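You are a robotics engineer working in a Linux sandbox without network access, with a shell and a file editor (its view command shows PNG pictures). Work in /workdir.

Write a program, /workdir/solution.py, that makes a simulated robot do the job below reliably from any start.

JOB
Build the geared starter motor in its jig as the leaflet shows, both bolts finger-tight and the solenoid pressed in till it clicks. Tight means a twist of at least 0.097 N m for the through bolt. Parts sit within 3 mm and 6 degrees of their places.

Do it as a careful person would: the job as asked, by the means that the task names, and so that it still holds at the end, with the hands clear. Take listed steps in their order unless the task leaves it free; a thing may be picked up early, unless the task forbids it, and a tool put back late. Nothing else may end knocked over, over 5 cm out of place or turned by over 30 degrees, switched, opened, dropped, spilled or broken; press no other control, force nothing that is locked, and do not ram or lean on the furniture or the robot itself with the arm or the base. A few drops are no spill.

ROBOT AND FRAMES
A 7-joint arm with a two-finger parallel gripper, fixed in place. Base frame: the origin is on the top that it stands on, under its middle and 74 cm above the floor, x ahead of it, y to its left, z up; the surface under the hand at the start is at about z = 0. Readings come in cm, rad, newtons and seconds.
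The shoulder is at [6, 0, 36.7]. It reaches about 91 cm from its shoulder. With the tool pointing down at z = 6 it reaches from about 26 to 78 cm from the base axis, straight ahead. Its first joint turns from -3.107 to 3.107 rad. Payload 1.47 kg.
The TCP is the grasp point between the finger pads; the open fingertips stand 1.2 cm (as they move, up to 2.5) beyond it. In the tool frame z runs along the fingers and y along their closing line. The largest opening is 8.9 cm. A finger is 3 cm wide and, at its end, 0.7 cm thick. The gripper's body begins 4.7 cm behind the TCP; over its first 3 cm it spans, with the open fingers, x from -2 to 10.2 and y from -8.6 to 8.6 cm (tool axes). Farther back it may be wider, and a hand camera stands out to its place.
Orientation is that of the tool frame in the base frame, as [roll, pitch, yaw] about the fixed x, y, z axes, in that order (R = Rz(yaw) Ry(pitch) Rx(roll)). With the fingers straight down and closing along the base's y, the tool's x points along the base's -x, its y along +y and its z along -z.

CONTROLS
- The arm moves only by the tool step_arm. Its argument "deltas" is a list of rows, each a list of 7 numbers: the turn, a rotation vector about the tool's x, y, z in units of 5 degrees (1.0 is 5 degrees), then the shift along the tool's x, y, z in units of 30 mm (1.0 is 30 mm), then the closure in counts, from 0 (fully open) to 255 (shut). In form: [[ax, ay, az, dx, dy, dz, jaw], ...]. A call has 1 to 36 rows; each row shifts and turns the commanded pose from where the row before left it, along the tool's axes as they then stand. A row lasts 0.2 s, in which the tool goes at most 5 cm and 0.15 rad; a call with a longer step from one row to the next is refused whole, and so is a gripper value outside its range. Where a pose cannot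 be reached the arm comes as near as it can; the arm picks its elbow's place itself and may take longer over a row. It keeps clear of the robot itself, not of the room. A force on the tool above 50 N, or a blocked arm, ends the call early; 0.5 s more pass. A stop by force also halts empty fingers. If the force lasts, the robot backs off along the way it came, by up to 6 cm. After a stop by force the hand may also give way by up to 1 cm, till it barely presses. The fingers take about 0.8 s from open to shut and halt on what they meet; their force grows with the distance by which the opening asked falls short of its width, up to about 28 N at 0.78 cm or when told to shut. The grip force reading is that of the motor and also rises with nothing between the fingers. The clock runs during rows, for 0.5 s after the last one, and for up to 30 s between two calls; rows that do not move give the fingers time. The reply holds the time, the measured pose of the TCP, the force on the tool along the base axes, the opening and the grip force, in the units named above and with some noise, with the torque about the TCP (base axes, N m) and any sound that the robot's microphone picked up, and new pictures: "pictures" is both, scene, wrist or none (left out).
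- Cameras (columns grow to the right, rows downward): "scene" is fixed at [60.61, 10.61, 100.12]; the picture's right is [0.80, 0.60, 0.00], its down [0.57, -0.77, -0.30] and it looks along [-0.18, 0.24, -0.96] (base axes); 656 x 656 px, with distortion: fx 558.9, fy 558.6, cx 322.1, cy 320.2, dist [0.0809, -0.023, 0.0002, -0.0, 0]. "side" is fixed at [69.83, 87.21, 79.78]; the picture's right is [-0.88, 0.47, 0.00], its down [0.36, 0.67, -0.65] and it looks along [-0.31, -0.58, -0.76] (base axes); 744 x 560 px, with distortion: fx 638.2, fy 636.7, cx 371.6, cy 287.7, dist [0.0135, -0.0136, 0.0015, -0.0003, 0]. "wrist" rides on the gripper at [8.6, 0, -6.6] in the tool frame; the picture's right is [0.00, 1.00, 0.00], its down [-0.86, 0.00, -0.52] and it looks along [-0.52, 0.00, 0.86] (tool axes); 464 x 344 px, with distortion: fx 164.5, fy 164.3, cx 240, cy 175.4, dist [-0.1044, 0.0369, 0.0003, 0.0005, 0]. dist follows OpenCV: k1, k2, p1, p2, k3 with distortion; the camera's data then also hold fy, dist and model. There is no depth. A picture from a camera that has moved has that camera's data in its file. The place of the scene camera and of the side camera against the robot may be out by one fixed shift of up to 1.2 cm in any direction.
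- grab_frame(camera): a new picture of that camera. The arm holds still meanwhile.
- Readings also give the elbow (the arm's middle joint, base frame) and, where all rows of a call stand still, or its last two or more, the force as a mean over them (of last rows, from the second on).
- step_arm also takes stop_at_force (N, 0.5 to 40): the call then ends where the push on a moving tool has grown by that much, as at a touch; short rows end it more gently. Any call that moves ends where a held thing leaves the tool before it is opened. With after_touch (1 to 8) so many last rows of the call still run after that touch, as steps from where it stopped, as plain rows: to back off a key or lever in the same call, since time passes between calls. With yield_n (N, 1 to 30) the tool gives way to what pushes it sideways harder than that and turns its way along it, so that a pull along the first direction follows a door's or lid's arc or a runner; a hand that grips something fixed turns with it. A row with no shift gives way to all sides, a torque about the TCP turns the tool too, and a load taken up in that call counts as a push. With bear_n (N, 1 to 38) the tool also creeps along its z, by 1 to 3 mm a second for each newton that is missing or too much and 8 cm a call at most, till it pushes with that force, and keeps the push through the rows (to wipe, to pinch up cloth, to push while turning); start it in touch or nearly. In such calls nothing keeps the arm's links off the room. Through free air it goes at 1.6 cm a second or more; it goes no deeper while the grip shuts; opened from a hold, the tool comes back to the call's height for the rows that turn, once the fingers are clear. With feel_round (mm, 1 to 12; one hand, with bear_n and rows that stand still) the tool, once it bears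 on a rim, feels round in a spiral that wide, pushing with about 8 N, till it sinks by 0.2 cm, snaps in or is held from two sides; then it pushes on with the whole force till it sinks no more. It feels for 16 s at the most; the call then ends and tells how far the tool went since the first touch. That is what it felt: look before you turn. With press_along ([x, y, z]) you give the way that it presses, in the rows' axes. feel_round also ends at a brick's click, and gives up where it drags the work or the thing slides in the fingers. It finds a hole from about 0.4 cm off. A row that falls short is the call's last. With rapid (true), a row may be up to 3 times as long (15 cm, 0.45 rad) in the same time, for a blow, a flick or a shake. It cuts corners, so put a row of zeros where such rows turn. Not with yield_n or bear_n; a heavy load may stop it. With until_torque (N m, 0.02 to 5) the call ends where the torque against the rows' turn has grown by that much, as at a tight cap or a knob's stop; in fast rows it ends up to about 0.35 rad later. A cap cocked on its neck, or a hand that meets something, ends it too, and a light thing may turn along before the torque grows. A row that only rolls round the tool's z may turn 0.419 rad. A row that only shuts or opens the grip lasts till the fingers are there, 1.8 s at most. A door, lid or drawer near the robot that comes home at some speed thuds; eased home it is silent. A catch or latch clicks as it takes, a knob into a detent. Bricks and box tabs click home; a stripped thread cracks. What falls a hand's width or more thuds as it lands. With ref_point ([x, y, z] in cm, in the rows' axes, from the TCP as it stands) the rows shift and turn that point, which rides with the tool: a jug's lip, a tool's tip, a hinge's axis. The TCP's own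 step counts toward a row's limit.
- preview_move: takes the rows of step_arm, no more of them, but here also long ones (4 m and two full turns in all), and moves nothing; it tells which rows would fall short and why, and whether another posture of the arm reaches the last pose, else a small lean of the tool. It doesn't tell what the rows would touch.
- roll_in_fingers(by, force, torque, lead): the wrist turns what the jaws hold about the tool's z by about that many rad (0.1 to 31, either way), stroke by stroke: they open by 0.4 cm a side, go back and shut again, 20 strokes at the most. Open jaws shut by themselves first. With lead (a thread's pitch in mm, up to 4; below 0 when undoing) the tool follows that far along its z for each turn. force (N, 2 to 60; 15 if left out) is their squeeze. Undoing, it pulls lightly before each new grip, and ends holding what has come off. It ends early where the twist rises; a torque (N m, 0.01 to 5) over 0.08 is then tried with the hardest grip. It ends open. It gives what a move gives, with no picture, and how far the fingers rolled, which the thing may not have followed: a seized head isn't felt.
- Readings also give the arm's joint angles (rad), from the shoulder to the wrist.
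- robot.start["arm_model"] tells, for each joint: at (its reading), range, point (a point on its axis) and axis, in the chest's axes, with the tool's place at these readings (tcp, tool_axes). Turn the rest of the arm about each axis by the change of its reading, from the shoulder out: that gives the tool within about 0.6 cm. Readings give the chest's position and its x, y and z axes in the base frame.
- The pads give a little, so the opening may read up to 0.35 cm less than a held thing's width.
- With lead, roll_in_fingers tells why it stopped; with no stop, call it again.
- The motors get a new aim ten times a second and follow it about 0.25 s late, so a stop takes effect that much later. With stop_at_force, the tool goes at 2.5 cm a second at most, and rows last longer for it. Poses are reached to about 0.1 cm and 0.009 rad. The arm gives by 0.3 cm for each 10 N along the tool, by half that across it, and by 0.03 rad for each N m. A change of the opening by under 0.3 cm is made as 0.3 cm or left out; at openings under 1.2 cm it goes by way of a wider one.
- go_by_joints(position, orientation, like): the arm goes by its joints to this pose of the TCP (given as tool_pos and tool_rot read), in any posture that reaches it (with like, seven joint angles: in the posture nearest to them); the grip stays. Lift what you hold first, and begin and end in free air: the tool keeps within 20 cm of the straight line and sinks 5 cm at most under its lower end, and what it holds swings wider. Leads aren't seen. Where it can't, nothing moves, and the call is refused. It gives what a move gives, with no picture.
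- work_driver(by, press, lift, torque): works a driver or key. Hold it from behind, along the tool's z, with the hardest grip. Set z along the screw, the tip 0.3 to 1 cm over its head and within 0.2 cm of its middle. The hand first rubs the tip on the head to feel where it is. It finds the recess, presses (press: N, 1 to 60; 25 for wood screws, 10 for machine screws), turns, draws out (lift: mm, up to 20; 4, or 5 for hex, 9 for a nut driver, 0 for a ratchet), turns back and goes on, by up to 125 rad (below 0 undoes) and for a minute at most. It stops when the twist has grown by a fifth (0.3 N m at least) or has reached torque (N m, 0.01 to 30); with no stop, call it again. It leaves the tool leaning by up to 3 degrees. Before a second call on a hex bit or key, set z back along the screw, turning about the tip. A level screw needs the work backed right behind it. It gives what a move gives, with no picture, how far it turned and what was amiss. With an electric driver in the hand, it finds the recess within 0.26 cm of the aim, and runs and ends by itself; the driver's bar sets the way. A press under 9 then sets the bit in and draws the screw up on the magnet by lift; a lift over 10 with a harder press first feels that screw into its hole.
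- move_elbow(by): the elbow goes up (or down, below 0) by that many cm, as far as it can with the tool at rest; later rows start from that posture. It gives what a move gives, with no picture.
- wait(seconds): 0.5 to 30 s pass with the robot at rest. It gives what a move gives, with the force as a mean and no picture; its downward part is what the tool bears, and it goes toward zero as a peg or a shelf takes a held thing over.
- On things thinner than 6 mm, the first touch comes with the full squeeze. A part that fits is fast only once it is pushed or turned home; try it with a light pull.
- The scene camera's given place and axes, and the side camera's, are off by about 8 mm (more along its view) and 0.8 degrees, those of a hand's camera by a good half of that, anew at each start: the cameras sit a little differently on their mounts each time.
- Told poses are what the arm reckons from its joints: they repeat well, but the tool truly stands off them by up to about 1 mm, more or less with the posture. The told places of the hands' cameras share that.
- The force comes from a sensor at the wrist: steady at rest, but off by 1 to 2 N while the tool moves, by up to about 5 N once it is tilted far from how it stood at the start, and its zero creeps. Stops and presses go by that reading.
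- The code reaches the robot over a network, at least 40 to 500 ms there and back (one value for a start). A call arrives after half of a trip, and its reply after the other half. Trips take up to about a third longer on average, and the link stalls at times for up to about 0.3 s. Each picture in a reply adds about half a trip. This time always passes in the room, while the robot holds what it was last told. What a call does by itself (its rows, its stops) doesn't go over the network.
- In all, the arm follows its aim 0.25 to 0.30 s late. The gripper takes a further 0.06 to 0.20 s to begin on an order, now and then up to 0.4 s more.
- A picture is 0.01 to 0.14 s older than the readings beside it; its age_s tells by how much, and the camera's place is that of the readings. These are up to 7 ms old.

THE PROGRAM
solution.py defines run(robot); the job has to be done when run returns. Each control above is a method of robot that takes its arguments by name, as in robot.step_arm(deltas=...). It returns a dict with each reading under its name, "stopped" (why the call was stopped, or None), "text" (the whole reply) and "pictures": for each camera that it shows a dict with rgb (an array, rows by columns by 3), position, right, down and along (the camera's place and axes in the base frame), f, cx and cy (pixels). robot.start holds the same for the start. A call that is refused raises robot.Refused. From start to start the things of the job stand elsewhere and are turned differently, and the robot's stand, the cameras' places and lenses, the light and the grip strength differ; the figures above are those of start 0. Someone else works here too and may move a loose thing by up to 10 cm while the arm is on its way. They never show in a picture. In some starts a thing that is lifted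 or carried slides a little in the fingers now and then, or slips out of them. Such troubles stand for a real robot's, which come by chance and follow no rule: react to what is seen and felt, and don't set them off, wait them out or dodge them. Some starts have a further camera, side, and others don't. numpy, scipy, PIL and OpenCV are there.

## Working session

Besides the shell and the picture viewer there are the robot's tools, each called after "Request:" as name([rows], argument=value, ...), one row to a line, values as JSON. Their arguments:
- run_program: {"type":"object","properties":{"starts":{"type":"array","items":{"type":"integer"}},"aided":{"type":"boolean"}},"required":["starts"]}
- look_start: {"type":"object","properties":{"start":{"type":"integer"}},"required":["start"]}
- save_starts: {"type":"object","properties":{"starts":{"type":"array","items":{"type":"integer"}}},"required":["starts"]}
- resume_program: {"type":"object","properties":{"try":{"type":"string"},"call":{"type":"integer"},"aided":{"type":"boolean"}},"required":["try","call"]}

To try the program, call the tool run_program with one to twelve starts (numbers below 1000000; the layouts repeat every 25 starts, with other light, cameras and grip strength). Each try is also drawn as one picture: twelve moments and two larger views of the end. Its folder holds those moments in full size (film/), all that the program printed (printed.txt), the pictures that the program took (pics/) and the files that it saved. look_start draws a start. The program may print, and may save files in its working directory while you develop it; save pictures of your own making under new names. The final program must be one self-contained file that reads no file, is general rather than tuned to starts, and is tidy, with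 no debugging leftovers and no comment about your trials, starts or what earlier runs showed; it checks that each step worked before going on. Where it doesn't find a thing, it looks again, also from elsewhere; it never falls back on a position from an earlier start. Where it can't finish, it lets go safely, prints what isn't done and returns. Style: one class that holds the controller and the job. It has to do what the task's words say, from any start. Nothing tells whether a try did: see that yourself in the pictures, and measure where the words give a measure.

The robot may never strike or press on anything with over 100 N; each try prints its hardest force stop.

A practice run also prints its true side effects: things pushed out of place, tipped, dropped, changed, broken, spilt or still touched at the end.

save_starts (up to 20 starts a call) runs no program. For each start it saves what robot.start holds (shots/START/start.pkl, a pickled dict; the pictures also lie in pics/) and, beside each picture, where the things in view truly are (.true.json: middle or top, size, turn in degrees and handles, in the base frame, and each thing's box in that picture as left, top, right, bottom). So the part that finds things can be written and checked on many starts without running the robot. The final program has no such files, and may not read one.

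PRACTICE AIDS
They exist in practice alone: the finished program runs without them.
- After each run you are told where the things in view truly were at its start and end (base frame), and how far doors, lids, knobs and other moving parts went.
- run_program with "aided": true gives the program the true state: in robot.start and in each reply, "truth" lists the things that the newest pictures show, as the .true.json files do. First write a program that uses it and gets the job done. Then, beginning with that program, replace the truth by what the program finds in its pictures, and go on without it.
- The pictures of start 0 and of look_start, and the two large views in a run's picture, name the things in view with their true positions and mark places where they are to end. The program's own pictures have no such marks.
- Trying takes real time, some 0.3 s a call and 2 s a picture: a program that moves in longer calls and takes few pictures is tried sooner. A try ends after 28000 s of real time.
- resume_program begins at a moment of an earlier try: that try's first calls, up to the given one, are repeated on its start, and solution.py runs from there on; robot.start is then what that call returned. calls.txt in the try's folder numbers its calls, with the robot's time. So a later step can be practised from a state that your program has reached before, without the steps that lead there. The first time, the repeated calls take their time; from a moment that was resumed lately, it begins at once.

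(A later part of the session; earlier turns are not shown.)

```bash
cd /workdir && sed -n 1250,1720p solution.py
```

```text
        if len(views) < 4:
            raise Trouble('the hand camera does not see the jig')
        mount, jig, error = calibrate(views, self.jig, [])
        if error > 0.6:
            raise Trouble('the views of the jig do not agree')
        self.mount = mount
        self.gains['wrist'] = np.median([white_balance(*pair) for pair in views], axis=0)
        correction = jig @ inverse(self.jig)
        self.jig = jig
        self.outward = azimuth(jig[:3, 3]) - yaw_of(jig)
        self.loose = [seen._replace(pose=correction @ seen.pose) for seen in self.loose]
        self.fixed[1:] = [Thing(shape, correction @ pose) for shape, pose in self.fixed[1:]]

    def park(self, aside=0.0):
        """Draws the arm back out of the scene camera's view of the bench."""
        self.travel(from_polar([azimuth(self.jig[:3, 3]) + aside, 24, 38, 0, 0, 0, 0]))

    def aligned_overview(self, camera='scene'):
        """A picture from a fixed camera, whose place is corrected by where it shows the jig."""
        view = self.overview(camera)
        seen = self.spot_jig(view, [self.jig], 5)
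        return view if seen is None else view._replace(pose=self.jig @ inverse(seen) @ view.pose)

    def find_leaflet(self, view):
        poses = [self.jig @ shift(0, 16) @ turn(z=a) @ turn(x=LEAFLET_SLOPE)
                 for a in np.radians(np.arange(-24, 25, 4))]
        pose = colour_search(view, LEAFLET, poses, 18)[0].pose
        line = np.arange(-2, 2.1, 0.25)
        turns = [turn_about(pose[:3, 3], (0, 0, a)) for a in np.arange(-0.16, 0.16, 0.01)]
        moves = [shift(x, y) @ spin for spin in turns for x in line for y in line]
        pose = edge_scan(view, Thing(LEAFLET, pose), [], moves)
        return Thing(LEAFLET_WEDGE, pose[:, [1, 2, 0, 3]])

    def candidates(self, view, part, pose, radius, others, count):
        """Places round a pose where the view seems to show the part standing, the likeliest first."""
        period = period_of(part)
        poses = [pose @ turn(z=a) for a in np.arange(0, max(period, 0.1), 0.27)]
        found = []
        for rough in colour_search(view, part.model, poses, radius, others, count):
            if rough.score < 0.35:
                continue
            if apart(rough.pose, pose) > 3:
                rough = colour_search(view, part.model, [rough.pose], 3, others)[0]
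            foot = rough.pose[:3, 3]
            floor, sight = self.floor_at(foot), foot - view.pose[:3, 3]
            near = shift(*sight * (floor - foot[2]) / sight[2]) @ rough.pose
            fit = self.fit_standing(view, part, near, 0.4, others)
            if fit.score > (0.62 if view.hand else 0.5) and fit.score * rough.score > 0.3:
                found.append(Sighting(part.model, fit.pose, fit.score * rough.score + bool(view.hand)))
        return sorted(found, key=lambda seen: -seen.score)

    @staticmethod
    def fit_standing(view, part, pose, radius, others):
        """Fits a part that stands near a pose, and at its height, to the edges in a view."""
        near, period = scan_level(view, Thing(part.model, pose), others, radius), period_of(part)
        if period:
            near = scan_yaw(view, Thing(part.model, near), others, period)
        fit = fit_pose([view], Thing(part.model, near), others, [1, 1, 0.02, 0, 0, 0.3 * bool(period)],
                       (2.5, 1.5, 1.5))
        return Fit(raised(fit.pose, pose[2, 3] - fit.pose[2, 3]), fit.score)

    def on_bench(self, point, margin=0.0):
        local = apply(inverse(self.jig), point)[:2]
        return (local + margin > BENCH[0]).all() and (local - margin < BENCH[1]).all()

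    def floor_at(self, point):
        """The height on which a part comes to rest there: the bench's or that of the jig's plate."""
        plate = JIG.prisms[1]
        local = apply(inverse(self.jig), point) * (1, 1, 0)
        return PLATE_TOP * (local @ plate.planes.T <= plate.reach).all()

    def bench_centres(self):
        """The centres of squares of 22 cm that cover the bench."""
        line = range(-66, 67, 22)
        centres = [self.jig[:3, 3] * (1, 1, 0) + (x, y, 0) for x in line for y in line]
        return [centre for centre in centres if self.on_bench(centre, 12)]

    def missing(self, part):
        """How many parts of that kind are neither in the jig nor known to be anywhere."""
        return (sum(other.model is part.model and other.name not in self.built for other in PARTS.values())
                - sum(seen.model is part.model for seen in self.loose))

    def survey(self, view, centres):
        """Notes the parts that a view shows standing on the bench and that are not known yet."""
        for part in ON_BENCH:
            known = [seen for seen in self.loose if seen.model is part.model]
            count, others = self.missing(part) + len(known), self.things(*known)
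            found = [seen for centre in centres if count for seen in
                     self.candidates(view, part, shift(*centre[:2]), 11.5, others, count + 1)]
            for seen in sorted(found, key=lambda seen: -seen.score):
                foot = seen.pose[:3, 3]
                if count and self.on_bench(foot) and clearance(foot[None] + 0.4 * UP, others) > 0.3:
                    others.append(Thing(*seen[:2]))
                    count -= 1
                    if all(apart(seen.pose, old.pose) > 1.5 for old in known):
                        self.loose.append(seen)

    def confirm(self, view, part, old):
        """Renews a sighting from near by, or drops it if the part is not there."""
        self.forget(old)
        thing, others, period = Thing(*old[:2]), self.things(), period_of(part)
        if self.stands_free(old):
            fit = self.fit_standing(view, part, old.pose, 1.0, others)
            outlined = fit.score > (0.6 if part.model is PLANET else 0.45)
            found = (self.candidates(view, part, old.pose, 2.5, others, 1)
                     or [Sighting(part.model, fit.pose, 1.3)] * outlined)
            self.loose += found
            if not found:
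                self.hint_at(*thing)
            return
        fit = fit_pose([view], thing._replace(pose=scan_level(view, thing, others, 0.2)), others,
                       [0.1, 0.1, 0.02, 0, 0, 0.1 * bool(period or tilt_of(old.pose) > 0.1)])
        if fit.score > 0.35:
            self.loose.append(Sighting(part.model, fit.pose, max(1 + fit.score, old.score)))
        elif old.score > 1 and share_in_view(view, thing, others) < 0.3:
            self.loose.append(old)
        else:
            self.hint_at(*thing)

    @staticmethod
    def stands_free(seen):
        return (any(part.model is seen.model for part in ON_BENCH)
                and seen.pose[2, 3] < PLATE_TOP + 0.1 and tilt_of(seen.pose) < 0.01)

    def review(self, view, centre):
        """Brings what is known of the loose parts round a place up to date."""
        for old in sorted(self.loose, key=lambda seen: -height_of(seen.model)):
            if (self.stands_free(old) and 1 < apart(old.pose, centre) < 14
                    and share_in_view(view, Thing(*old[:2]), self.things(old)) > 0.7):
                self.confirm(view, next(part for part in ON_BENCH if part.model is old.model), old)
        self.survey(view, [centre[:3, 3]])

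    def see_jig(self, view):
        """Takes the jig's pose as it appears from the arm's present posture."""
        fit = fit_pose([view], Thing(JIG, self.jig), self.things('jig'), [0.2, 0.2, 0.2, 0, 0, 0.01])
        if fit.score < 0.5:
            raise Trouble('the jig is not seen in its place')
        self.jig = fit.pose

    def see_built(self, view, part):
        """The pose of a part that is in the jig, in the jig's frame."""
        thing = Thing(part.model, self.jig @ self.built[part.name])
        others = self.things(part.name)
        if part.model is BOLT:
            if sample(view.maps[OCHRE], project(view, apply(thing.pose, [[12.6 * UP]]))) < 0.5:
                return Fit(self.built[part.name], 0.0)
            thing = Thing(BOLT_HEAD, thing.pose)
            thing = thing._replace(pose=edge_scan(view, thing, others, [shift(z=z / 10) for z in range(7)]))
            thing = thing._replace(pose=scan_yaw(view, thing, others, period_of(part)))
        fit = fit_pose([view], thing, others, [0.1, 0.1, 0.2, 0.02, 0.02, 0.1 * bool(period_of(part))],
                       (4, 3, 2, 1.5, 1.5))
        return Fit(inverse(self.jig) @ fit.pose, fit.score)

    def see_carrier(self, view):
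        """The turn of the drive shaft, which spins freely with the planets on it."""
        names = list(self.built)
        shaft = self.built['drive shaft']
        planets = [disc(0.82, 6.0, 7.0, BRASS, at=(inverse(shaft) @ self.built[name])[:2, 3])
                   for name in names[1:]]
        shape, others = model(*SHAFT.prisms, *planets), self.things(*names)
        spun = scan_yaw(view, Thing(shape, self.jig @ shaft @ turn(z=-0.54)), others, 1.1)
        kept, spun = (fit_pose([view], Thing(shape, pose), others, [0.02, 0.02, 0.01, 0, 0, 0.05],
                               (2, 1.5, 1.5)) for pose in (self.jig @ shaft, spun))
        fit = spun if spun.score > max(kept.score + 0.1, 0.72) else kept
        return turn(z=yaw_of(inverse(self.jig @ shaft) @ fit.pose) * (fit.score > 0.55))

    # ---- looking for what is missing

    def traces_of(self, part, view, centres, earlier=None):
        known = [points_of([thing]) for thing in self.things('jig') if thing.model is not RACKS]
        if not view.hand:
            cube = ARM_RADIUS * np.array(list(itertools.product((-1.2, 1.2), repeat=3)))
            known += [np.vstack([cube + self.reply['elbow'], cube + end])
                      for end in (SHOULDER, wrist_of(self.tool))]
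            known.append(apply(self.tool, hand_model(WIDEST).points))
        supports = [thing for thing in self.things() if thing.model is RACKS or thing.model is JIG]
        return traces(view, part.model, centres, known, supports, earlier)[:2]

    def leads(self, part):
        """Points at which a part may be: where it was last, where the fixed cameras show
        something new, and then wherever any camera shows its colours."""
        hints = [middle_of(hint) for hint in self.hints if hint.model is part.model]
        yield from (point for point in hints if np.linalg.norm((point - self.tool[:3, 3])[:2]) < 7)
        centres = sorted(self.bench_centres(), key=lambda centre: np.linalg.norm(centre - self.tool[:3, 3]))
        for aside in (0.0, -0.9, 0.9):
            with suppress(Trouble):
                self.park(aside)
            new, old = [], []
            for camera, earlier in self.first_pictures.items():
                view = self.aligned_overview(camera)
                if camera == 'scene' and not aside:
                    self.fixed[2] = self.find_leaflet(view)
                new += self.traces_of(part, view, centres, earlier)
                old += self.traces_of(part, view, centres)
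            yield from new[:1] + hints + old[:1] + new[1:] + old[1:]
        for centre in apply(self.jig, [(x, y, 0) for x in (0, -17, 17, -34, 34) for y in (-19, -5, 9)]):
            view = self.look_at(centre, 0.0, 16.0) if radius_of(centre) > INNERMOST else None
            if view is not None:
                yield from self.traces_of(part, view, [centre])

    def search(self, part):
        tried = []
        for point in self.leads(part):
            roofed = cast(self.fixed, point + 50 * UP, -UP[None])[0][0] < 44
            fresh = all(np.linalg.norm(point - old) > 3 for old in tried)
            if fresh and self.on_bench(point, 3) and not roofed:
                tried.append(point)
                if self.inspect(part, point):
                    self.hint_at(part.model)
                    return True
        print(f'The {part.name} is not to be seen.')
        return False

    def vantage(self, point):
        """The place over which the hand's camera, turned to any side, sees a point best."""
        things, targets = self.things(), point + heading(HEXAGON)

        def hidden(place):
            eyes = place + CAMERA[0] * heading(HEXAGON) + 20 * UP
            return (radius_of(place) < INNERMOST) + np.linalg.norm(place - point) / 40 + np.mean(
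                [cast(things, eye, unit(targets - eye))[0] < np.linalg.norm(targets - eye, axis=1)
                 for eye in eyes])

        return min([point, *(point + 10 * heading(ROUND[::2]))], key=hidden)

    def inspect(self, part, point):
        """Looks at a place from three sides and notes the part if it is there."""
        place = self.vantage(point) if point[2] < 4 else point
        views, seat = [], self.seat_of(part)
        for yaw in np.copysign(2.1, polar(self.tool)[3]) * np.r_[1, 0, -1]:
            view = self.look_at(place, yaw)
            if view is not None:
                views.append(view)
            elif self.reply['stopped']:
                break
        guesses = [hint.pose for hint in (Thing(part.model, self.jig @ seat), *self.hints)
                   if hint.model is part.model and np.linalg.norm(middle_of(hint) - point) < 7]
        if len(views) < 2:
            return False
        pose = find_any_way_up(views, part.model, period_of(part), point, guesses, self.things())
        if pose is None:
            return False
        pose = self.settled(part, pose)
        if in_seat(part, self.jig @ seat, pose):
            run_in = np.clip(part.seat - pose[2, 3], 0, THREAD_LENGTH * (part.model is BOLT))
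            self.built[part.name] = raised(seat, -run_in)
        else:
            self.loose.append(Sighting(part.model, pose, INSPECTED))
        return True

    def settled(self, part, pose):
        """The pose made upright and put on the bench, where it is nearly so."""
        middle, axis = middle_of(Thing(part.model, pose)), pose[:3, 2]
        if tilt_of(pose) > lie_of(part, pose):
            pose, axis = turn_about(middle, np.pi * pose[:3, 0]) @ pose, -axis
        if tilt_of(pose) < 0.25 / np.ptp(part.model.points, axis=0).max():
            pose = turn_about(middle, swing(axis, UP)) @ pose
        points = apply(pose, part.model.points)
        gap = min(point[2] - self.floor_at(point) for point in points)
        return raised(pose, -gap) if -0.4 < gap < 0.22 else pose

    # ---- picking up

    def seat_of(self, part):
        """Where the part belongs, in the jig's frame."""
        number = int(part.name[-1]) - 1 if part.name[-1].isdigit() else 0
        x = y = 0.0
        if part.model is PLANET:
            outward = heading(self.outward)
            x, y, _ = PINS[np.argsort(-PINS @ outward)[number]]
        elif part.model is BOLT:
            x = BOLT_SPAN * (1 - 2 * number)
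        elif part.model is SOLENOID:
            y = SOCKET_Y
        return shift(x, y, part.seat)

    def plan_place(self, part, grip, in_hand, things):
        """The part's seat in the jig's frame, turned so that the hand has the most room."""
        seat, hand, count = self.seat_of(part), hand_model(max(grip.width, 1.2) + 0.8), part.folds or 24
        for short in np.arange(0, 0.1 + part.fallen.slides * (not grip.usual), 0.5):
            best = Fit(None, -np.inf)
            for angle in np.arange(count) * 2 * np.pi / count:
                tool = self.jig @ seat @ turn(z=angle) @ inverse(in_hand)
                if reachable(raised(tool, short)) and reachable(raised(tool, part.lead + 2)):
                    room = room_for(hand, raised(tool, short + 0.25), things, 1.0)
                    score = room + 2 * min(room, 0.3) - 0.15 * roll_cost(tool)
                    if room > (0.1 if grip.usual else 0.5) and score > best.score:
                        best = Fit(seat @ turn(z=angle), score)
            if best.pose is not None:
                return Goal(best.pose, short)
        return None

    def merit_of(self, spot, things):
        """A place on the bench is good with room round it, in easy reach and away from the edge."""
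        room = clearance(spot + np.outer((0.5, 6.0), UP), things, 10.5)
        edge = apply(inverse(self.jig), spot)[1] - BENCH[0][1]
        return room + min(12 - abs(radius_of(spot) - 47), 0) / 2 + min(edge, 20) / 4

    def free_spots(self, things, near):
        """Good places on the bench, not far from a pose."""
        grid = [(x, y, 0) for x in range(-32, 41, 4) for y in range(-18, 7, 4)]
        return sorted(apply(self.jig, grid) * (1, 1, 0),
                      key=lambda spot: apart(shift(*spot), near) / 10 - self.merit_of(spot, things))[:8]

    @staticmethod
    def plan_rest(part, grip, in_hand, things, spots, tilt):
        """Where to put a part on the bench so that it comes to rest with the given tilt."""
        def miss(lean):
            return abs(lie_of(part, pointing_down((0, 0, 0), 0, lean) @ in_hand) - tilt)

        hand, slack = hand_model(grip.width), 0.3 if tilt else part.fallen.rights
        leans = wrap(np.arctan2(in_hand[0, 2], -in_hand[2, 2]) + np.arange(128) * np.pi / 64)
        for off, lean in sorted((miss(lean) + abs(lean) / 50, lean) for lean in leans[abs(leans) < 1.15]):
            tool, short = pointing_down((0, 0, 0), 0, lean), 1.5 * (off > 0.9)
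            height = -apply(tool @ in_hand, part.model.points)[:, 2].min()
            if off > slack or room_over_bench(hand, raised(tool, height + short)) < 0.1:
                continue
            for spot, yaw in itertools.product(spots, (1.4, -1.4, 0.7, -0.7, 0.0)):
                tool = pointing_down(spot + height * UP, azimuth(spot) + yaw, lean)
                if (reachable(tool) and reachable(raised(tool, 12))
                        and room_for(hand, raised(tool, short + 1), things, 1.5) > 1
                        and clearance(apply(tool @ in_hand, part.model.points), things) > 1.5):
                    return Goal(tool @ in_hand, short)
        return None

    def plan_grasp(self, part, seen):
        """The best grip on a loose part, and whether it takes the part straight into the jig.
        If none does, it is one for standing the part on the bench, or else for laying it there."""
        things = self.things(seen)
        spots, yaw_now = self.free_spots(things, seen.pose), polar(self.tool)[3]

        def room_along(way, hand, tool):
            room = np.inf
            for distance in (0, 1.5, 3, 6, 9):
                pose = shift(*distance * way) @ tool
                room = min(room, room_for(hand, pose, things, 1.5) if reachable(raised(pose, 4)) else 0)
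                if room < 0.1:
                    break
            return room

        @lru_cache(None)
        def merit(number):
            grip = grips[number]
            tool, closed = seen.pose @ grip.tool, hand_model(grip.width + 0.3)
            room = room_over_bench(hand_model(grip.width), tool)
            near = things if grip.usual else things + [Thing(*seen[:2])]
            if room < 0.1 or not reachable(tool) or room_round([Thing(closed, tool)], near, 0.1) < 0.03:
                return -np.inf
            rooms = ((room_along(way, hand_model(grip.opening), tool), way) for way in ways_out(tool))
            on_way, way = next((option for option in rooms if option[0] >= 0.1), (-np.inf, UP))
            grips[number], room = grip._replace(way=way), min(room, on_way)
            eye = apply(tool, CAMERA)
            sight = apply(seen.pose, grip.pivot * UP) - eye
            hidden = cast(things, eye, unit(sight[None]), 0.7)[0][0] < np.linalg.norm(sight) - 1.5
            return (room + 4 * min(room, 0.5) - grip.cost - roll_cost(tool) - 0.8 * hidden
                    - 0.1 * abs(polar(tool)[3] - yaw_now) - self.tried_before(tool))

        def best_grip(serves):
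            best, most = None, -np.inf
            for number in np.argsort([grip.cost for grip in grips]):
                if 3.5 - grips[number].cost > most and merit(number) > most and serves(grips[number]):
                    best, most = grips[number], merit(number)
            return best

        def goes_in(grip):
            return ((grip.usual or not part.fallen.rights and grip.tool[2, 2] < -0.4)
                    and self.plan_place(part, grip, inverse(grip.tool), things))

        def rests(tilt):
            return lambda grip: self.plan_rest(part, grip, inverse(grip.tool), things, spots, tilt)

        grips = list(usual_grips(part)) if tilt_of(seen.pose) < 0.6 else []
        chosen = best_grip(goes_in)
        if chosen is None:
            pads = PADS + NIPS if part.model is PLANET and lie_of(part, seen.pose) < 0.1 else PADS
            grips += other_grips(part, seen.pose, part.fallen.waist, part.fallen.ends, pads)
            chosen = best_grip(goes_in)
        if chosen is not None:
            return chosen, True
        chosen = part.fallen.rights and best_grip(rests(0.0)) or best_grip(rests(part.fallen.tilt))
        if chosen is None:
            raise Trouble(f'the hand cannot get at the {part.name}')
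        return chosen, False

    def choose(self, part):
        """The likeliest of the loose parts of that kind that the hand can take, and its plan."""
        options = [seen for seen in self.loose if seen.model is part.model]
        options.sort(key=lambda seen: apart(seen.pose, self.tool) / 10 * (seen.score > 1) - 4 * seen.score)
        for seen in options:
            with suppress(Trouble):
                return seen, *self.plan_grasp(part, seen)
        if options and options[0].score == INSPECTED:
            self.nudge(part, options.pop(0))
        for seen in options:
            self.doubt(seen)
        raise Trouble(f'no {part.name} was seen where the hand gets at it')

    def plan_nudge(self, part, seen):
        """How to get a part to more room: by drawing it there with any pinch, or else by a push."""
        things = self.things(seen)

        def gain(move):
            moved = [Thing(part.model, shift(*share * move + 0.1 * UP) @ seen.pose)
                     for share in (0.3, 0.6, 1)]
            blocked = min(room_round([thing], things, 0.1) for thing in moved) < -0.2
            return -np.inf if blocked else self.merit_of(middle_of(moved[-1]) * (1, 1, 0), things)

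        def gap(opening, tool):
            return room_round([Thing(hand_model(opening), tool)], [seen[:2]], 0.5)

        def along(tool, move):
            return (shift(*share * move) @ tool for share in (0, 0.12, 0.25, 0.45, 0.7, 1))

        def free(opening, tool, move):
            return all(reachable(pose) and room_for(hand_model(opening), pose, things, 0.2) > 0.1
                       for pose in along(tool, move))

        def ways_in(opening, tool):
            return [way for way in 12 * np.array(ways_out(tool)) if free(opening, tool, way)
                    and all(gap(opening, pose) > 0.1 for pose in along(tool, way))]

        def pinches():
            for waist in waists_of(part.model):
                grips = sorted(other_grips(part, seen.pose, waist, None, PADS + NIPS),
                               key=lambda grip: grip.cost)
                starts = ((grip.opening, seen.pose @ grip.tool) for grip in grips
                          if room_over_bench(hand_model(grip.width), seen.pose @ grip.tool) > 0.1)
                yield from itertools.islice((start for start in starts if ways_in(*start)), 8)

        def pushes(way):
            target = apply(seen.pose, (part.fallen.ends or part.fallen.waist)[0] * UP)
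            for tool in sweeping_poses(target, self.floor_at(target), way):
                if gap(0.0, tool) < -0.2 and free(0.0, tool, way):
                    backs = (shift(*-back * way) @ tool for back in np.arange(1, 12, 0.5))
                    yield 0.0, next((pose for pose in backs if gap(0.0, pose) > 0.3), tool)

        moves = sorted((move for move in NUDGES if gain(move) > gain(0 * UP) - 0.3), key=gain, reverse=True)
        options = itertools.chain(itertools.product(moves, pinches()),
                                  ((move, start) for move in moves for start in pushes(unit(move))))
        for move, (opening, tool) in options:
            if not self.tried_before(tool) and free(opening, tool, move):
                for way in ways_in(opening, tool):
                    if free(opening, shift(*move) @ tool, way):
                        return Nudge(opening, tool, move, way)
        return None

    def nudge(self, part, seen):
        """Slides a part that the hand cannot take up along the bench."""
        plan = self.plan_nudge(part, seen)
        self.doubt(seen)
        if plan is None:
            return
        self.tried_grasps.append(plan.tool)
        self.grip(plan.opening)
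        self.travel(shift(*plan.way) @ plan.tool)
        self.follow([plan.tool], 2.5, stop_at_force=4)
        if self.tool[2, 3] < plan.tool[2, 3] + 0.3:
            self.grip(0.0)
            start = raised(self.aim, 0.1)
            self.follow([start, shift(*plan.move) @ start], 1.5, stop_at_force=10)
            self.grip(plan.opening)
            self.hint_at(part.model, shift(*(self.tool - plan.tool)[:2, 3]) @ seen.pose)
        self.follow([shift(*plan.way) @ self.aim], 8.0)

    def tried_before(self, tool):
        return sum(apart(tool, old) < 2 and np.linalg.norm(spin_of(inverse(old) @ tool)) < 0.4
                   for old in self.tried_grasps)

    def doubt(self, seen):
        """Has a part looked for anew, beginning where it seemed to be."""
        self.forget(seen)
```

```bash
cd /workdir && sed -n 1720,2175p solution.py
```

```text
        self.forget(seen)
        self.hints.append(Thing(*seen[:2]))

    def hover(self, seen, grip):
        grasp, top = seen.pose @ grip.tool, points_of([seen[:2]])[:, 2].max()
        low = apply(grasp, fingertip(grip.width) * UP)[2]
        self.jaw = jaw_for(grip.opening)
        self.travel(shift(*(max(top + 2, TRAVEL_HEIGHT) - low) * grip.way) @ grasp)

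    def pick(self, part):
        """Takes up a part. Returns whether it is held so that it can go into the jig."""
        if abs(self.reply['joint angles'][2]) > 1.3:
            self.unwind()
        seen, grip, goes_in = self.choose(part)
        for _ in range(6):
            self.hover(seen, grip)
            above, before = self.look(), seen.pose
            self.confirm(above, part, seen)
            self.review(above, before)
            if self.missing(TALLEST) > 0:
                raise Trouble(f'the {TALLEST.name} is no longer where it stood')
            seen, grip, goes_in = self.choose(part)
            if apart(seen.pose, before) < 1.5:
                break
        self.hover(seen, grip)
        try:
            self.take(part, seen, grip, above)
        except Trouble:
            self.tried_grasps.append(seen.pose @ grip.tool)
            self.doubt(seen)
            raise
        upward, in_jig = grip.usual and grip.way[2] > 0.8, apart(seen.pose, self.jig) < 7
        way = seen.pose[:3, 2] if upward else grip.way
        lift = max(3.2 if upward and part.model is not BOLT else 6.0, (part.lead + 1) * in_jig)
        if self.threaded(part, seen.pose):
            lift = 1.8 if part.model is BOLT else 0.3
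        path = [shift(*up * way) @ self.aim for up in (0.2, 0.6, 1.2, lift) if up <= lift]
        if not (self.follow(path, 2.5, stop_at_force=15) if in_jig else self.follow(path, 8.0)):
            raise Trouble(f'the {part.name} did not come up')
        return goes_in

    def threaded(self, part, pose):
        """Whether a part is a bolt that is through the end cover, or the cover with one through it."""
        if part.model is COVER:
            return apart(pose, self.jig) < 3 and any(bolt.name in self.built for bolt in BOLTS)
        return through_cover(part, self.jig @ self.seat_of(part), pose)

    def take(self, part, seen, grip, above):
        """Goes down round a part, closes on it and finds how it sits in the fingers."""
        grasp = seen.pose @ grip.tool
        if not self.follow([grasp], 2.5, stop_at_force=5):
            if self.tool[2, 3] > grasp[2, 3] + 0.2:
                raise Trouble(f'the fingers met something beside the {part.name}')
            self.follow([raised(self.aim, 0.15)], 2.0)
        near, thing, others = self.look(), Thing(*seen[:2]), self.things(seen)
        keyed = bool(period_of(part)) or not grip.usual
        in_view = share_in_view(near, thing, others) > 0.25
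        sigmas = [0.2, 0.2, 0.06, 0, 0, 0.1 * keyed]
        if in_view and self.stands_free(seen) and fit_pose([near], thing, others, sigmas).score < 0.4:
            raise Trouble(f'the {part.name} is not between the fingers')
        fit = fit_pose([above, near][:1 + in_view], thing, others, sigmas)
        self.grip(-1)
        view = self.look()
        if abs(self.opening - grip.width) > min(0.35, grip.width / 3):
            raise Trouble(f'the fingers did not close on the {part.name}')
        self.forget(seen)
        pose = self.tool @ squared(part, grip, inverse(self.tool) @ (fit if fit.score > 0.3 else seen).pose)
        fit = fit_pose([view], Thing(part.model, pose), others, [0.1, 0.1, 0.01, 0.01, 0.01, 0.008])
        self.held, self.hold, self.taken_from = part, grip, seen.pose
        self.in_hand = inverse(self.tool) @ (fit.pose if in_view and fit.score > 0.4 else pose)

    def holding(self):
        return self.held is not None and self.opening > self.hold.width - 0.45

    def check_grip(self):
        if not self.holding():
            raise Trouble(f'the {self.held.name} has slipped')

    def see_held(self, view):
        """Finds how the part sits in the fingers now."""
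        self.check_grip()
        part, others, usual = self.held, self.things('held'), self.hold.usual
        if part.model is BOLT:
            return self.see_bolt_tip(view)
        keyed, thing = usual and bool(period_of(part)), Thing(part.model, self.tool @ self.in_hand)
        pinch = self.tool @ shift(*apply(self.in_hand, self.hold.pivot * UP))
        sigmas = [0.1, 0.1, 0.01, 0.01, 0.01, 0.01 * keyed] if usual else [0.1, 0.1, 0.05, 0.01, 0.02, 0]
        fit = fit_pose([view], thing, others, sigmas, frame=pinch)
        slides = [pinch @ shift(x, 0, z) @ turn(y=angle) @ inverse(pinch)
                  for x in np.arange(-0.72, 0.73, 0.08) for z in np.arange(-0.4, 0.9, 0.08)
                  for angle in np.arange(-0.3, 0.31, 0.03)]
        slid = fit_pose([view], thing._replace(pose=edge_scan(view, thing, others, slides)), others,
                        [0.3, 0.1, 0.3, 0.01, 0.1, 0.1 * keyed], frame=pinch)
        before, after = (project(view, apply(pose, thing.model.points)) for pose in (fit.pose, slid.pose))
        if slid.score > fit.score + 0.1 and np.linalg.norm(after - before, axis=1).max() > 2:
            fit = slid
        if fit.score >= 0.4:
            self.in_hand = inverse(self.tool) @ fit.pose
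        elif usual:
            raise Trouble(f'the {part.name} is not seen in the fingers')

    def see_bolt_tip(self, view):
        """A held bolt can only tilt straight towards the camera or away from it, which shows
        in nothing but where its colour ends."""
        pose, eye = self.tool @ self.in_hand, view.pose[:3, 3]
        head, tip = apply(pose, 12.1 * UP), pose[:3, 3]
        across = np.cross(unit(tip - head), unit(eye - tip)) @ self.tool[:3, 1]
        if abs(across) < 0.2:
            return
        axis, angles = np.sign(across) * self.tool[:3, 1], np.arange(-0.35, 0.35, 0.002)
        tips = head + Rotation.from_rotvec(np.outer(angles, axis)).apply(tip - head)
        end = np.argmax(sample(view.maps[GOLD], project(view, tips)[None])[0] < 0.3)
        angle = angles[end] - 0.008
        if end and abs(angle) > 0.019:
            self.in_hand = inverse(self.tool) @ turn_about(head, angle * axis) @ pose

    # ---- putting in

    def line_up(self, part, seat):
        """Looks from over the seat. Gives the seat shifted into line with the pin or hole that
        the part meets first."""
        view = self.look()
        self.see_held(view)
        if self.hold.usual or share_in_view(view, Thing(JIG, self.jig), self.things('jig')) > 0.5:
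            self.see_jig(view)
        entry = seat[:3, 3]
        if part.model is PLANET:
            entry = apply(self.see_carrier(view), entry)
        elif part.model is BOLT:
            cover = self.see_built(view, PARTS['end cover'])
            if cover.score < 0.55:
                self.strike_off(PARTS['end cover'])
                raise Trouble('the end cover has moved')
            entry = apply(cover.pose @ inverse(self.built['end cover']), entry + part.lead * UP)
        return self.jig @ shift(*(entry - seat[:3, 3])[:2]) @ seat

    def tool_for(self, pose, up=0.0):
        """The tool's pose that has the held part so far over a pose."""
        return raised(pose, up) @ inverse(self.in_hand)

    def lower(self, entry, home, lead, stops, enough, slack=0.0):
        """Lowers the held part till it bears, and takes the aim anew at each of the stops. Where
        the part is held up before it is low enough, it looks whether it has slid and tries a
        little to each side. Returns whether it is down."""
        def gap():
            return (self.tool @ self.in_hand)[2, 3] - home[2, 3]

        way = [(entry, lead + 0.4), (entry, lead - 0.55), (home, lead - 0.8), (home, stops[0])]
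        probes, lowest, aside, centre = [], np.inf, np.zeros(3), np.zeros(3)
        while True:
            self.follow([shift(*aside) @ self.tool_for(pose, up) for pose, up in way if up < gap()],
                        1.1, stop_at_force=8)
            self.free_moves = 0
            for up in stops[1:]:
                if not self.reply['stopped']:
                    self.follow([shift(*aside) @ self.tool_for(home, up)], 1.1, stop_at_force=8)
            if gap() >= enough and len(probes) % 6 == 0 and self.held.model is not BOLT:
                with suppress(Trouble):
                    self.see_held(self.look())
            self.check_grip()
            if gap() < lowest - 0.35:
                probes, lowest, centre = PROBES[:4 if gap() < enough + slack else None], gap(), aside
            if gap() < enough or not probes:
                return gap() < enough + slack
            aside = centre + probes.pop(0)
            start = self.tool_for(entry if gap() > lead - 0.55 else home, gap() + 0.3)
            self.follow([raised(self.aim, 0.3), shift(*aside) @ start], 2.0, stop_at_force=20)

    def set_on_thread(self, home):
        """Lets the chamfer lead the held bolt's tip on to the thread, as it may jump if dropped
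        there. Where the tip is pushed aside, it is set in anew a little further that way."""
        for _ in range(4):
            if self.follow([self.tool_for(home, -0.08)], 0.3, stop_at_force=15):
                return
            home = shift(*0.05 * unit((self.tool @ self.in_hand - home)[:2, 3])) @ home
            self.follow([self.tool_for(home, BOLT_STOPS[-1])], 1.1, stop_at_force=15)

    def let_go(self):
        """Opens the fingers a little and draws them up off the part."""
        thing = Thing(self.held.model, self.tool @ self.in_hand)
        self.grip(max(self.opening, 1.2) + 0.8)
        if not self.hold.usual:
            self.still(8)
        self.held = None
        self.hint_at(*thing)
        low = apply(self.tool, fingertip(self.opening) * UP)[2] - 1.5 * abs(self.tool[2, 0])
        self.rise(max(points_of([thing])[:, 2].max() - low, 0) + 2.0)

    def bring_over_seat(self, part):
        """Returns where the held part is to go, and that pose in line with its way in."""
        seat, pose = self.seat_of(part), self.tool @ self.in_hand
        if self.threaded(part, pose):
            yaw = yaw_of(inverse(self.jig) @ pose)
            seat = seat @ turn(z=yaw - wrap(yaw, period_of(part)) if part.folds else yaw)
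            self.follow([self.tool_for(self.jig @ seat, pose[2, 3] - part.seat)], 0.5, stop_at_force=12)
            return Goal(seat, 0.0), self.jig @ seat
        for _ in range(4):
            goal = self.plan_place(part, self.hold, self.in_hand, self.things('held'))
            if goal is None:
                raise Trouble(f'the {part.name} cannot be put in as it is held')
            self.travel(self.tool_for(self.jig @ goal.pose, part.lead + 2.0))
            entry = self.line_up(part, goal.pose)
            over = self.tool_for(entry, part.lead + 0.6)
            if apart(over, self.tool) < 0.6 and np.linalg.norm(spin_of(inverse(over) @ self.tool)) < 0.06:
                break
        self.follow([over], 4.0)
        return goal, entry

    def place(self, part):
        goal, entry = self.bring_over_seat(part)
        if part.model is BOLT:
            # Once it is well into the cover it is let go in any case, as it would lift the cover.
            stops, enough = np.maximum(BOLT_STOPS, goal.short), part.lead - 2.0
        else:
            stops, enough = [goal.short or -0.5], goal.short + 0.15
        # A part that has slid along the camera's line of sight seems higher than it is.
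        slack = 0.4 if part.lead > 0.9 else 0.15
        if not self.lower(entry, self.jig @ goal.pose, part.lead, stops, enough, slack):
            raise Trouble(f'the {part.name} does not go into its seat')
        if part.model is BOLT and not goal.short and not self.reply['stopped']:
            self.set_on_thread(self.jig @ goal.pose)
        self.let_go()
        self.built[part.name] = goal.pose
        self.check_seated(part, self.look() if self.hold.usual else None)
        self.hint_at(part.model)

    def check_seated(self, part, view=None):
        """Strikes a part off those in the jig unless it is seen in its seat."""
        seat = self.built[part.name]
        if view is None:
            view = self.look_at(apply(self.jig @ seat, height_of(part.model) * UP), 0.0, 5.0) or self.look()
        with suppress(Trouble):
            self.see_jig(view)
        fit = self.see_built(view, part)
        if (fit.score < 0.45 or not in_seat(part, seat, fit.pose)
                or part.model is BOLT and not self.stands_straight(part)):
            self.strike_off(part)
            raise Trouble(f'the {part.name} does not sit in its place')

    def strike_off(self, part):
        self.hints.append(Thing(part.model, self.jig @ self.built.pop(part.name)))

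    def stands_straight(self, bolt):
        """Whether a bolt's shank is seen to run into its thread, from two sides."""
        for side in (0.9, -0.9):
            seat = self.jig @ self.built[bolt.name]
            x, y = (seat - self.jig)[:2, 3]
            yaw = wrap(np.arctan2(y, x) + side - azimuth(seat[:3, 3]))
            view = self.look_at(apply(seat, height_of(BOLT) * UP), np.clip(yaw, -2.2, 2.2), 5.0)
            if view is not None and self.shank_in_view(view, bolt) < 0.6:
                return False
        return True

    def shank_in_view(self, view, bolt):
        """How much of a seated bolt's lower shank has its colour, or is hidden."""
        with suppress(Trouble):
            self.see_jig(view)
        eye = view.pose[:3, 3]
        shank = apply(self.jig @ self.built[bolt.name], np.outer(np.arange(0.8, 3.0, 0.2), UP))
        cover = cast(self.things(bolt.name), eye, unit(shank - eye), 0.2)[0]
        hidden = cover < np.linalg.norm(shank - eye, axis=1)
        return np.mean(hidden | (sample(view.maps[GOLD], project(view, shank)[None])[0] > 0.3))

    def set_down(self, part):
        """Puts the held part on a free spot, upright if it can."""
        with suppress(Trouble):
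            self.see_held(self.look())
        self.check_grip()
        things = self.things('held')
        spots, goal = self.free_spots(things, self.tool), None
        for tilt in (0.0, part.fallen.tilt):
            goal = goal or self.plan_rest(part, self.hold, self.in_hand, things, spots, tilt)
        if goal is None:
            raise Trouble(f'there is no room for the {part.name}')
        self.travel(self.tool_for(goal.pose, 7.0))
        if self.follow([self.tool_for(goal.pose, goal.short + 0.6)], 2.5, stop_at_force=5):
            self.follow([self.tool_for(goal.pose, goal.short or -0.4)], 0.5, stop_at_force=3)
        self.check_grip()
        self.let_go()

    def put_back(self, part):
        self.travel(self.tool_for(self.taken_from, 7.0))
        if not self.lower(self.taken_from, self.taken_from, 6.0, [-0.5], 0.8):
            raise Trouble(f'the {part.name} does not go back')
        self.let_go()

    def recover(self):
        """Gets the hand empty and up after a step that did not work."""
        part, ways = self.held, [self.put_back, self.set_down]
        if self.holding() and self.threaded(part, self.tool @ self.in_hand):
            self.let_go()
        for put_away in ways[::-1] if part and part.fallen.rights else ways:
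            if self.holding():
                self.follow([raised(self.aim, 1.0)], 2.0)
                with suppress(Trouble):
                    put_away(part)
        if self.holding():
            self.follow([raised(self.aim, -self.tool[2, 3])], 2.5, stop_at_force=4)
            self.let_go()
        elif self.held:
            self.hint_at(part.model, self.taken_from, self.jig @ self.seat_of(part))
            self.held, self.knocked = None, apart(self.tool, self.jig) < 15
        if self.jaw == 255:
            self.grip(self.opening + 1.0)
        with suppress(Trouble):
            self.rise(max(1.0, 20 - self.tool[2, 3]))

    def advance(self, part):
        """Takes the next step towards having the part in the jig. Returns False if one is lost."""
        for wanted in (part, TALLEST):
            if self.missing(wanted) > 0:
                return self.search(wanted)
        last = PARTS[list(self.built)[-1]] if self.built else None
        knocked, self.knocked = self.knocked, False
        if knocked and last and not any(last.model is shape for shape in (SHAFT, PLANET, BOLT)):
            self.check_seated(last)
        if self.pick(part):
            self.place(part)
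        else:
            self.set_down(part)
        return True

    def put_in(self, parts):
        """Works on the first of the parts that is not in the jig, till all are."""
        steps = Counter()
        while todo := [part for part in parts if part.name not in self.built]:
            part = todo[0]
            if steps[part.name] > 14:
                raise DeadEnd(f'the {part.name} could not be put in')
            steps[part.name] += 1
            try:
                if not self.advance(part):
                    steps[part.name] += 7
            except (Trouble, self.robot.Refused) as trouble:
                print(f'Trying again, as {trouble}.')
                self.recover()

    def persist(self, step, *arguments):
        """Takes a step, up to five times where it does not work."""
        for _ in range(4):
            try:
                return step(*arguments)
            except (Trouble, self.robot.Refused) as trouble:
                print(f'Trying again, as {trouble}.')
                self.recover()
        return step(*arguments)

    # ---- fastening

    def reach_for(self, part, opening, height, yaws):
        """Brings the open fingers, pointing straight down, to a height on a part in the jig."""
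        def over(pose, up):
            tools = [pointing_down(apply(pose, (height + up) * UP), yaw_of(pose) + yaw)
                     @ shift(z=-fingertip(opening)) for yaw in yaws]
            return min(tools, key=lambda tool: abs(polar(tool)[3]))

        self.jaw = jaw_for(opening)
        self.travel(over(self.jig @ self.built[part.name], 2.8))
        view = self.look()
        self.see_jig(view)
        fit = self.see_built(view, part)
        if fit.score < 0.35:
            self.strike_off(part)
            raise Trouble(f'the {part.name} is not seen in its place')
        x, y, z = self.built[part.name][:3, 3]
        if fit.pose[2, 3] > z + 0.3:
            z = fit.pose[2, 3]
            self.built[part.name] = shift(x, y, min(z, part.seat))
        pose = self.jig @ shift(x, y, z) @ turn(z=yaw_of(fit.pose))
        self.travel(over(pose, 2.0))
        if not self.follow([over(pose, 0.0)], 2.5, stop_at_force=6):
            raise Trouble(f'the fingers met something at the {part.name}')

    def screw(self, bolt, angle):
        """Turns a bolt in by an angle at the most. Returns the twist that stopped it, or 0."""
        self.reach_for(bolt, bolt.width + 1.2, bolt.tips + 0.1, HEXAGON)
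        turned, why = 0.0, None
        while turned < angle - 0.2 and not why:
            reply = self.note(self.robot.roll_in_fingers(
                by=min(angle - turned, 17.0), force=40 if angle < 7 else 15, torque=TIGHT_TORQUE,
                lead=PITCH_MM))
            turned, why = turned + max(reply['fingers rolled'], 0.5), reply['stopped']
        self.jaw = jaw_for(bolt.width + 1.2)
        self.rise(3.0)
        self.built[bolt.name] = raised(self.built[bolt.name], -ADVANCE * min(turned, self.turn_left(bolt)))
        if 'nothing' in (why or ''):
            self.check_seated(bolt)
        about = re.search(r'about ([\d.]+) N m', why or '')
        return float(about[1]) if about else TIGHT_TORQUE * ('torque asked for' in (why or ''))

    def turn_left(self, bolt):
        return (self.built[bolt.name][2, 3] - bolt.seat + THREAD_LENGTH) / ADVANCE

    def tighten(self, bolt, tries):
        """Returns whether the bolt took the twist with its head down on the cover."""
        return any(self.screw(bolt, max(self.turn_left(bolt), 4.0) + 2.5) >= LEAST_TORQUE
                   and self.turn_left(bolt) < 6 for _ in range(tries))

    def tighten_bolts(self):
        """Runs both bolts down before either is tight, as one alone would cock the cover, and
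        goes over them a second time, as each shifts the load on the other."""
        self.put_in(MOTOR)
        self.check_seated(PARTS['end cover'])
        self.screw(BOLTS[1], self.turn_left(BOLTS[1]) - 4.0)
        for bolt in BOLTS:
            if not self.tighten(bolt, 5):
                self.strike_off(bolt)
                raise Trouble(f'{bolt.name} does not get tight')
        for bolt in BOLTS:
            self.tighten(bolt, 2)

    def press_home(self, part):
        """Presses on the solenoid with the fingertips, harder and harder, till it clicks."""
        self.put_in([part])
        if self.clicked:
            return
        self.reach_for(part, 1.3, height_of(part.model) + 0.4, SQUARE[1::2])
        start = self.aim
        self.follow([raised(start, -1.8)], 1.0, stop_at_force=5)
        for _ in range(14):
            if self.clicked or np.linalg.norm(self.reply['wrist_force']) > 43:
                break
            # The arm bends outward under the load, which each step takes back.
            back = (start - self.tool)[:2, 3] + GIVE * np.array(self.reply['wrist_force'][:2])
            self.follow([shift(*np.clip(0.8 * back, -0.15, 0.15), -0.18) @ self.aim], 1.5)
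        self.rise(start[2, 3] + 3.0 - self.aim[2, 3])
        if not self.clicked:
            raise Trouble(f'the {part.name} did not click')
        self.check_seated(part, self.look())

    def build(self):
        self.find_jig()
        self.persist(self.calibrate_hand_camera)
        self.put_in(MOTOR)
        self.persist(self.tighten_bolts)
        self.tight, self.clicked = True, False
        self.persist(self.press_home, PARTS['solenoid'])
        self.park()

    def work(self):
        """Does the job, or as much of it as can be done."""
        try:
            self.build()
            print('The starter motor is built.')
        except (Trouble, DeadEnd, self.robot.Refused) as trouble:
            with suppress(Trouble, self.robot.Refused):
                self.recover()
                self.rise(10.0)
            left = [f'the {name} is not in its place' for name in PARTS if name not in self.built]
            left += ['the bolts are not tight'] * (not self.tight)
            left += ['the solenoid is not pressed in'] * (not (self.tight and self.clicked))
            print(f'Stopped, as {trouble}. Not done: {"; ".join(left)}.')


def run(robot):
    StarterBuilder(robot).work()
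```

```bash
cd /workdir && ls runs | grep '^062' ; ls runs/062_start124; for s in 122 123 124 125 126 127 128 129 130 131 132 133; do echo "== $s"; cat runs/062_start$s/printed.txt | cut -c1-220 | head -30; done
```

```text
062_start122
062_start123
062_start124
062_start125
062_start126
062_start127
062_start128
062_start129
062_start130
062_start131
062_start132
062_start133
calls.txt
film
film.png
pics
printed.txt
solution.py
== 122
Trying again, as the end cover has slipped.
Trying again, as the solenoid has slipped.
Trying again, as no solenoid was seen where the hand gets at it.
Trying again, as no solenoid was seen where the hand gets at it.
Trying again, as no solenoid was seen where the hand gets at it.
Trying again, as no solenoid was seen where the hand gets at it.
Trying again, as no solenoid was seen where the hand gets at it.
Trying again, as no solenoid was seen where the hand gets at it.
Trying again, as no solenoid was seen where the hand gets at it.
Stopped, as the solenoid could not be put in. Not done: the solenoid is not in its place; the solenoid is not pressed in.
== 123
The starter motor is built.
== 124
Trying again, as the planet gear 1 cannot be put in as it is held.
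Trying again, as the fingers met something beside the ring gear.
Trying again, as the through bolt 1 did not come up.
The starter motor is built.
== 125
Trying again, as the gear shield has slipped.
Trying again, as the through bolt 1 did not come up.
Trying again, as the through bolt 1 has slipped.
Trying again, as the through bolt 1 does not sit in its place.
Trying again, as the through bolt 1 did not come up.
Trying again, as the through bolt 2 did not come up.
The starter motor is built.
== 126
Trying again, as the planet gear 3 is not between the fingers.
The starter motor is built.
== 127
The starter motor is built.
== 128
The starter motor is built.
== 129
Trying again, as the planet gear 1 did not come up.
The starter motor is built.
== 130
The starter motor is built.
== 131
The starter motor is built.
== 132
The starter motor is built.
== 133
Trying again, as the solenoid has slipped.
Trying again, as no solenoid was seen where the hand gets at it.
Trying again, as no solenoid was seen where the hand gets at it.
Trying again, as no solenoid was seen where the hand gets at it.
The starter motor is built.
```

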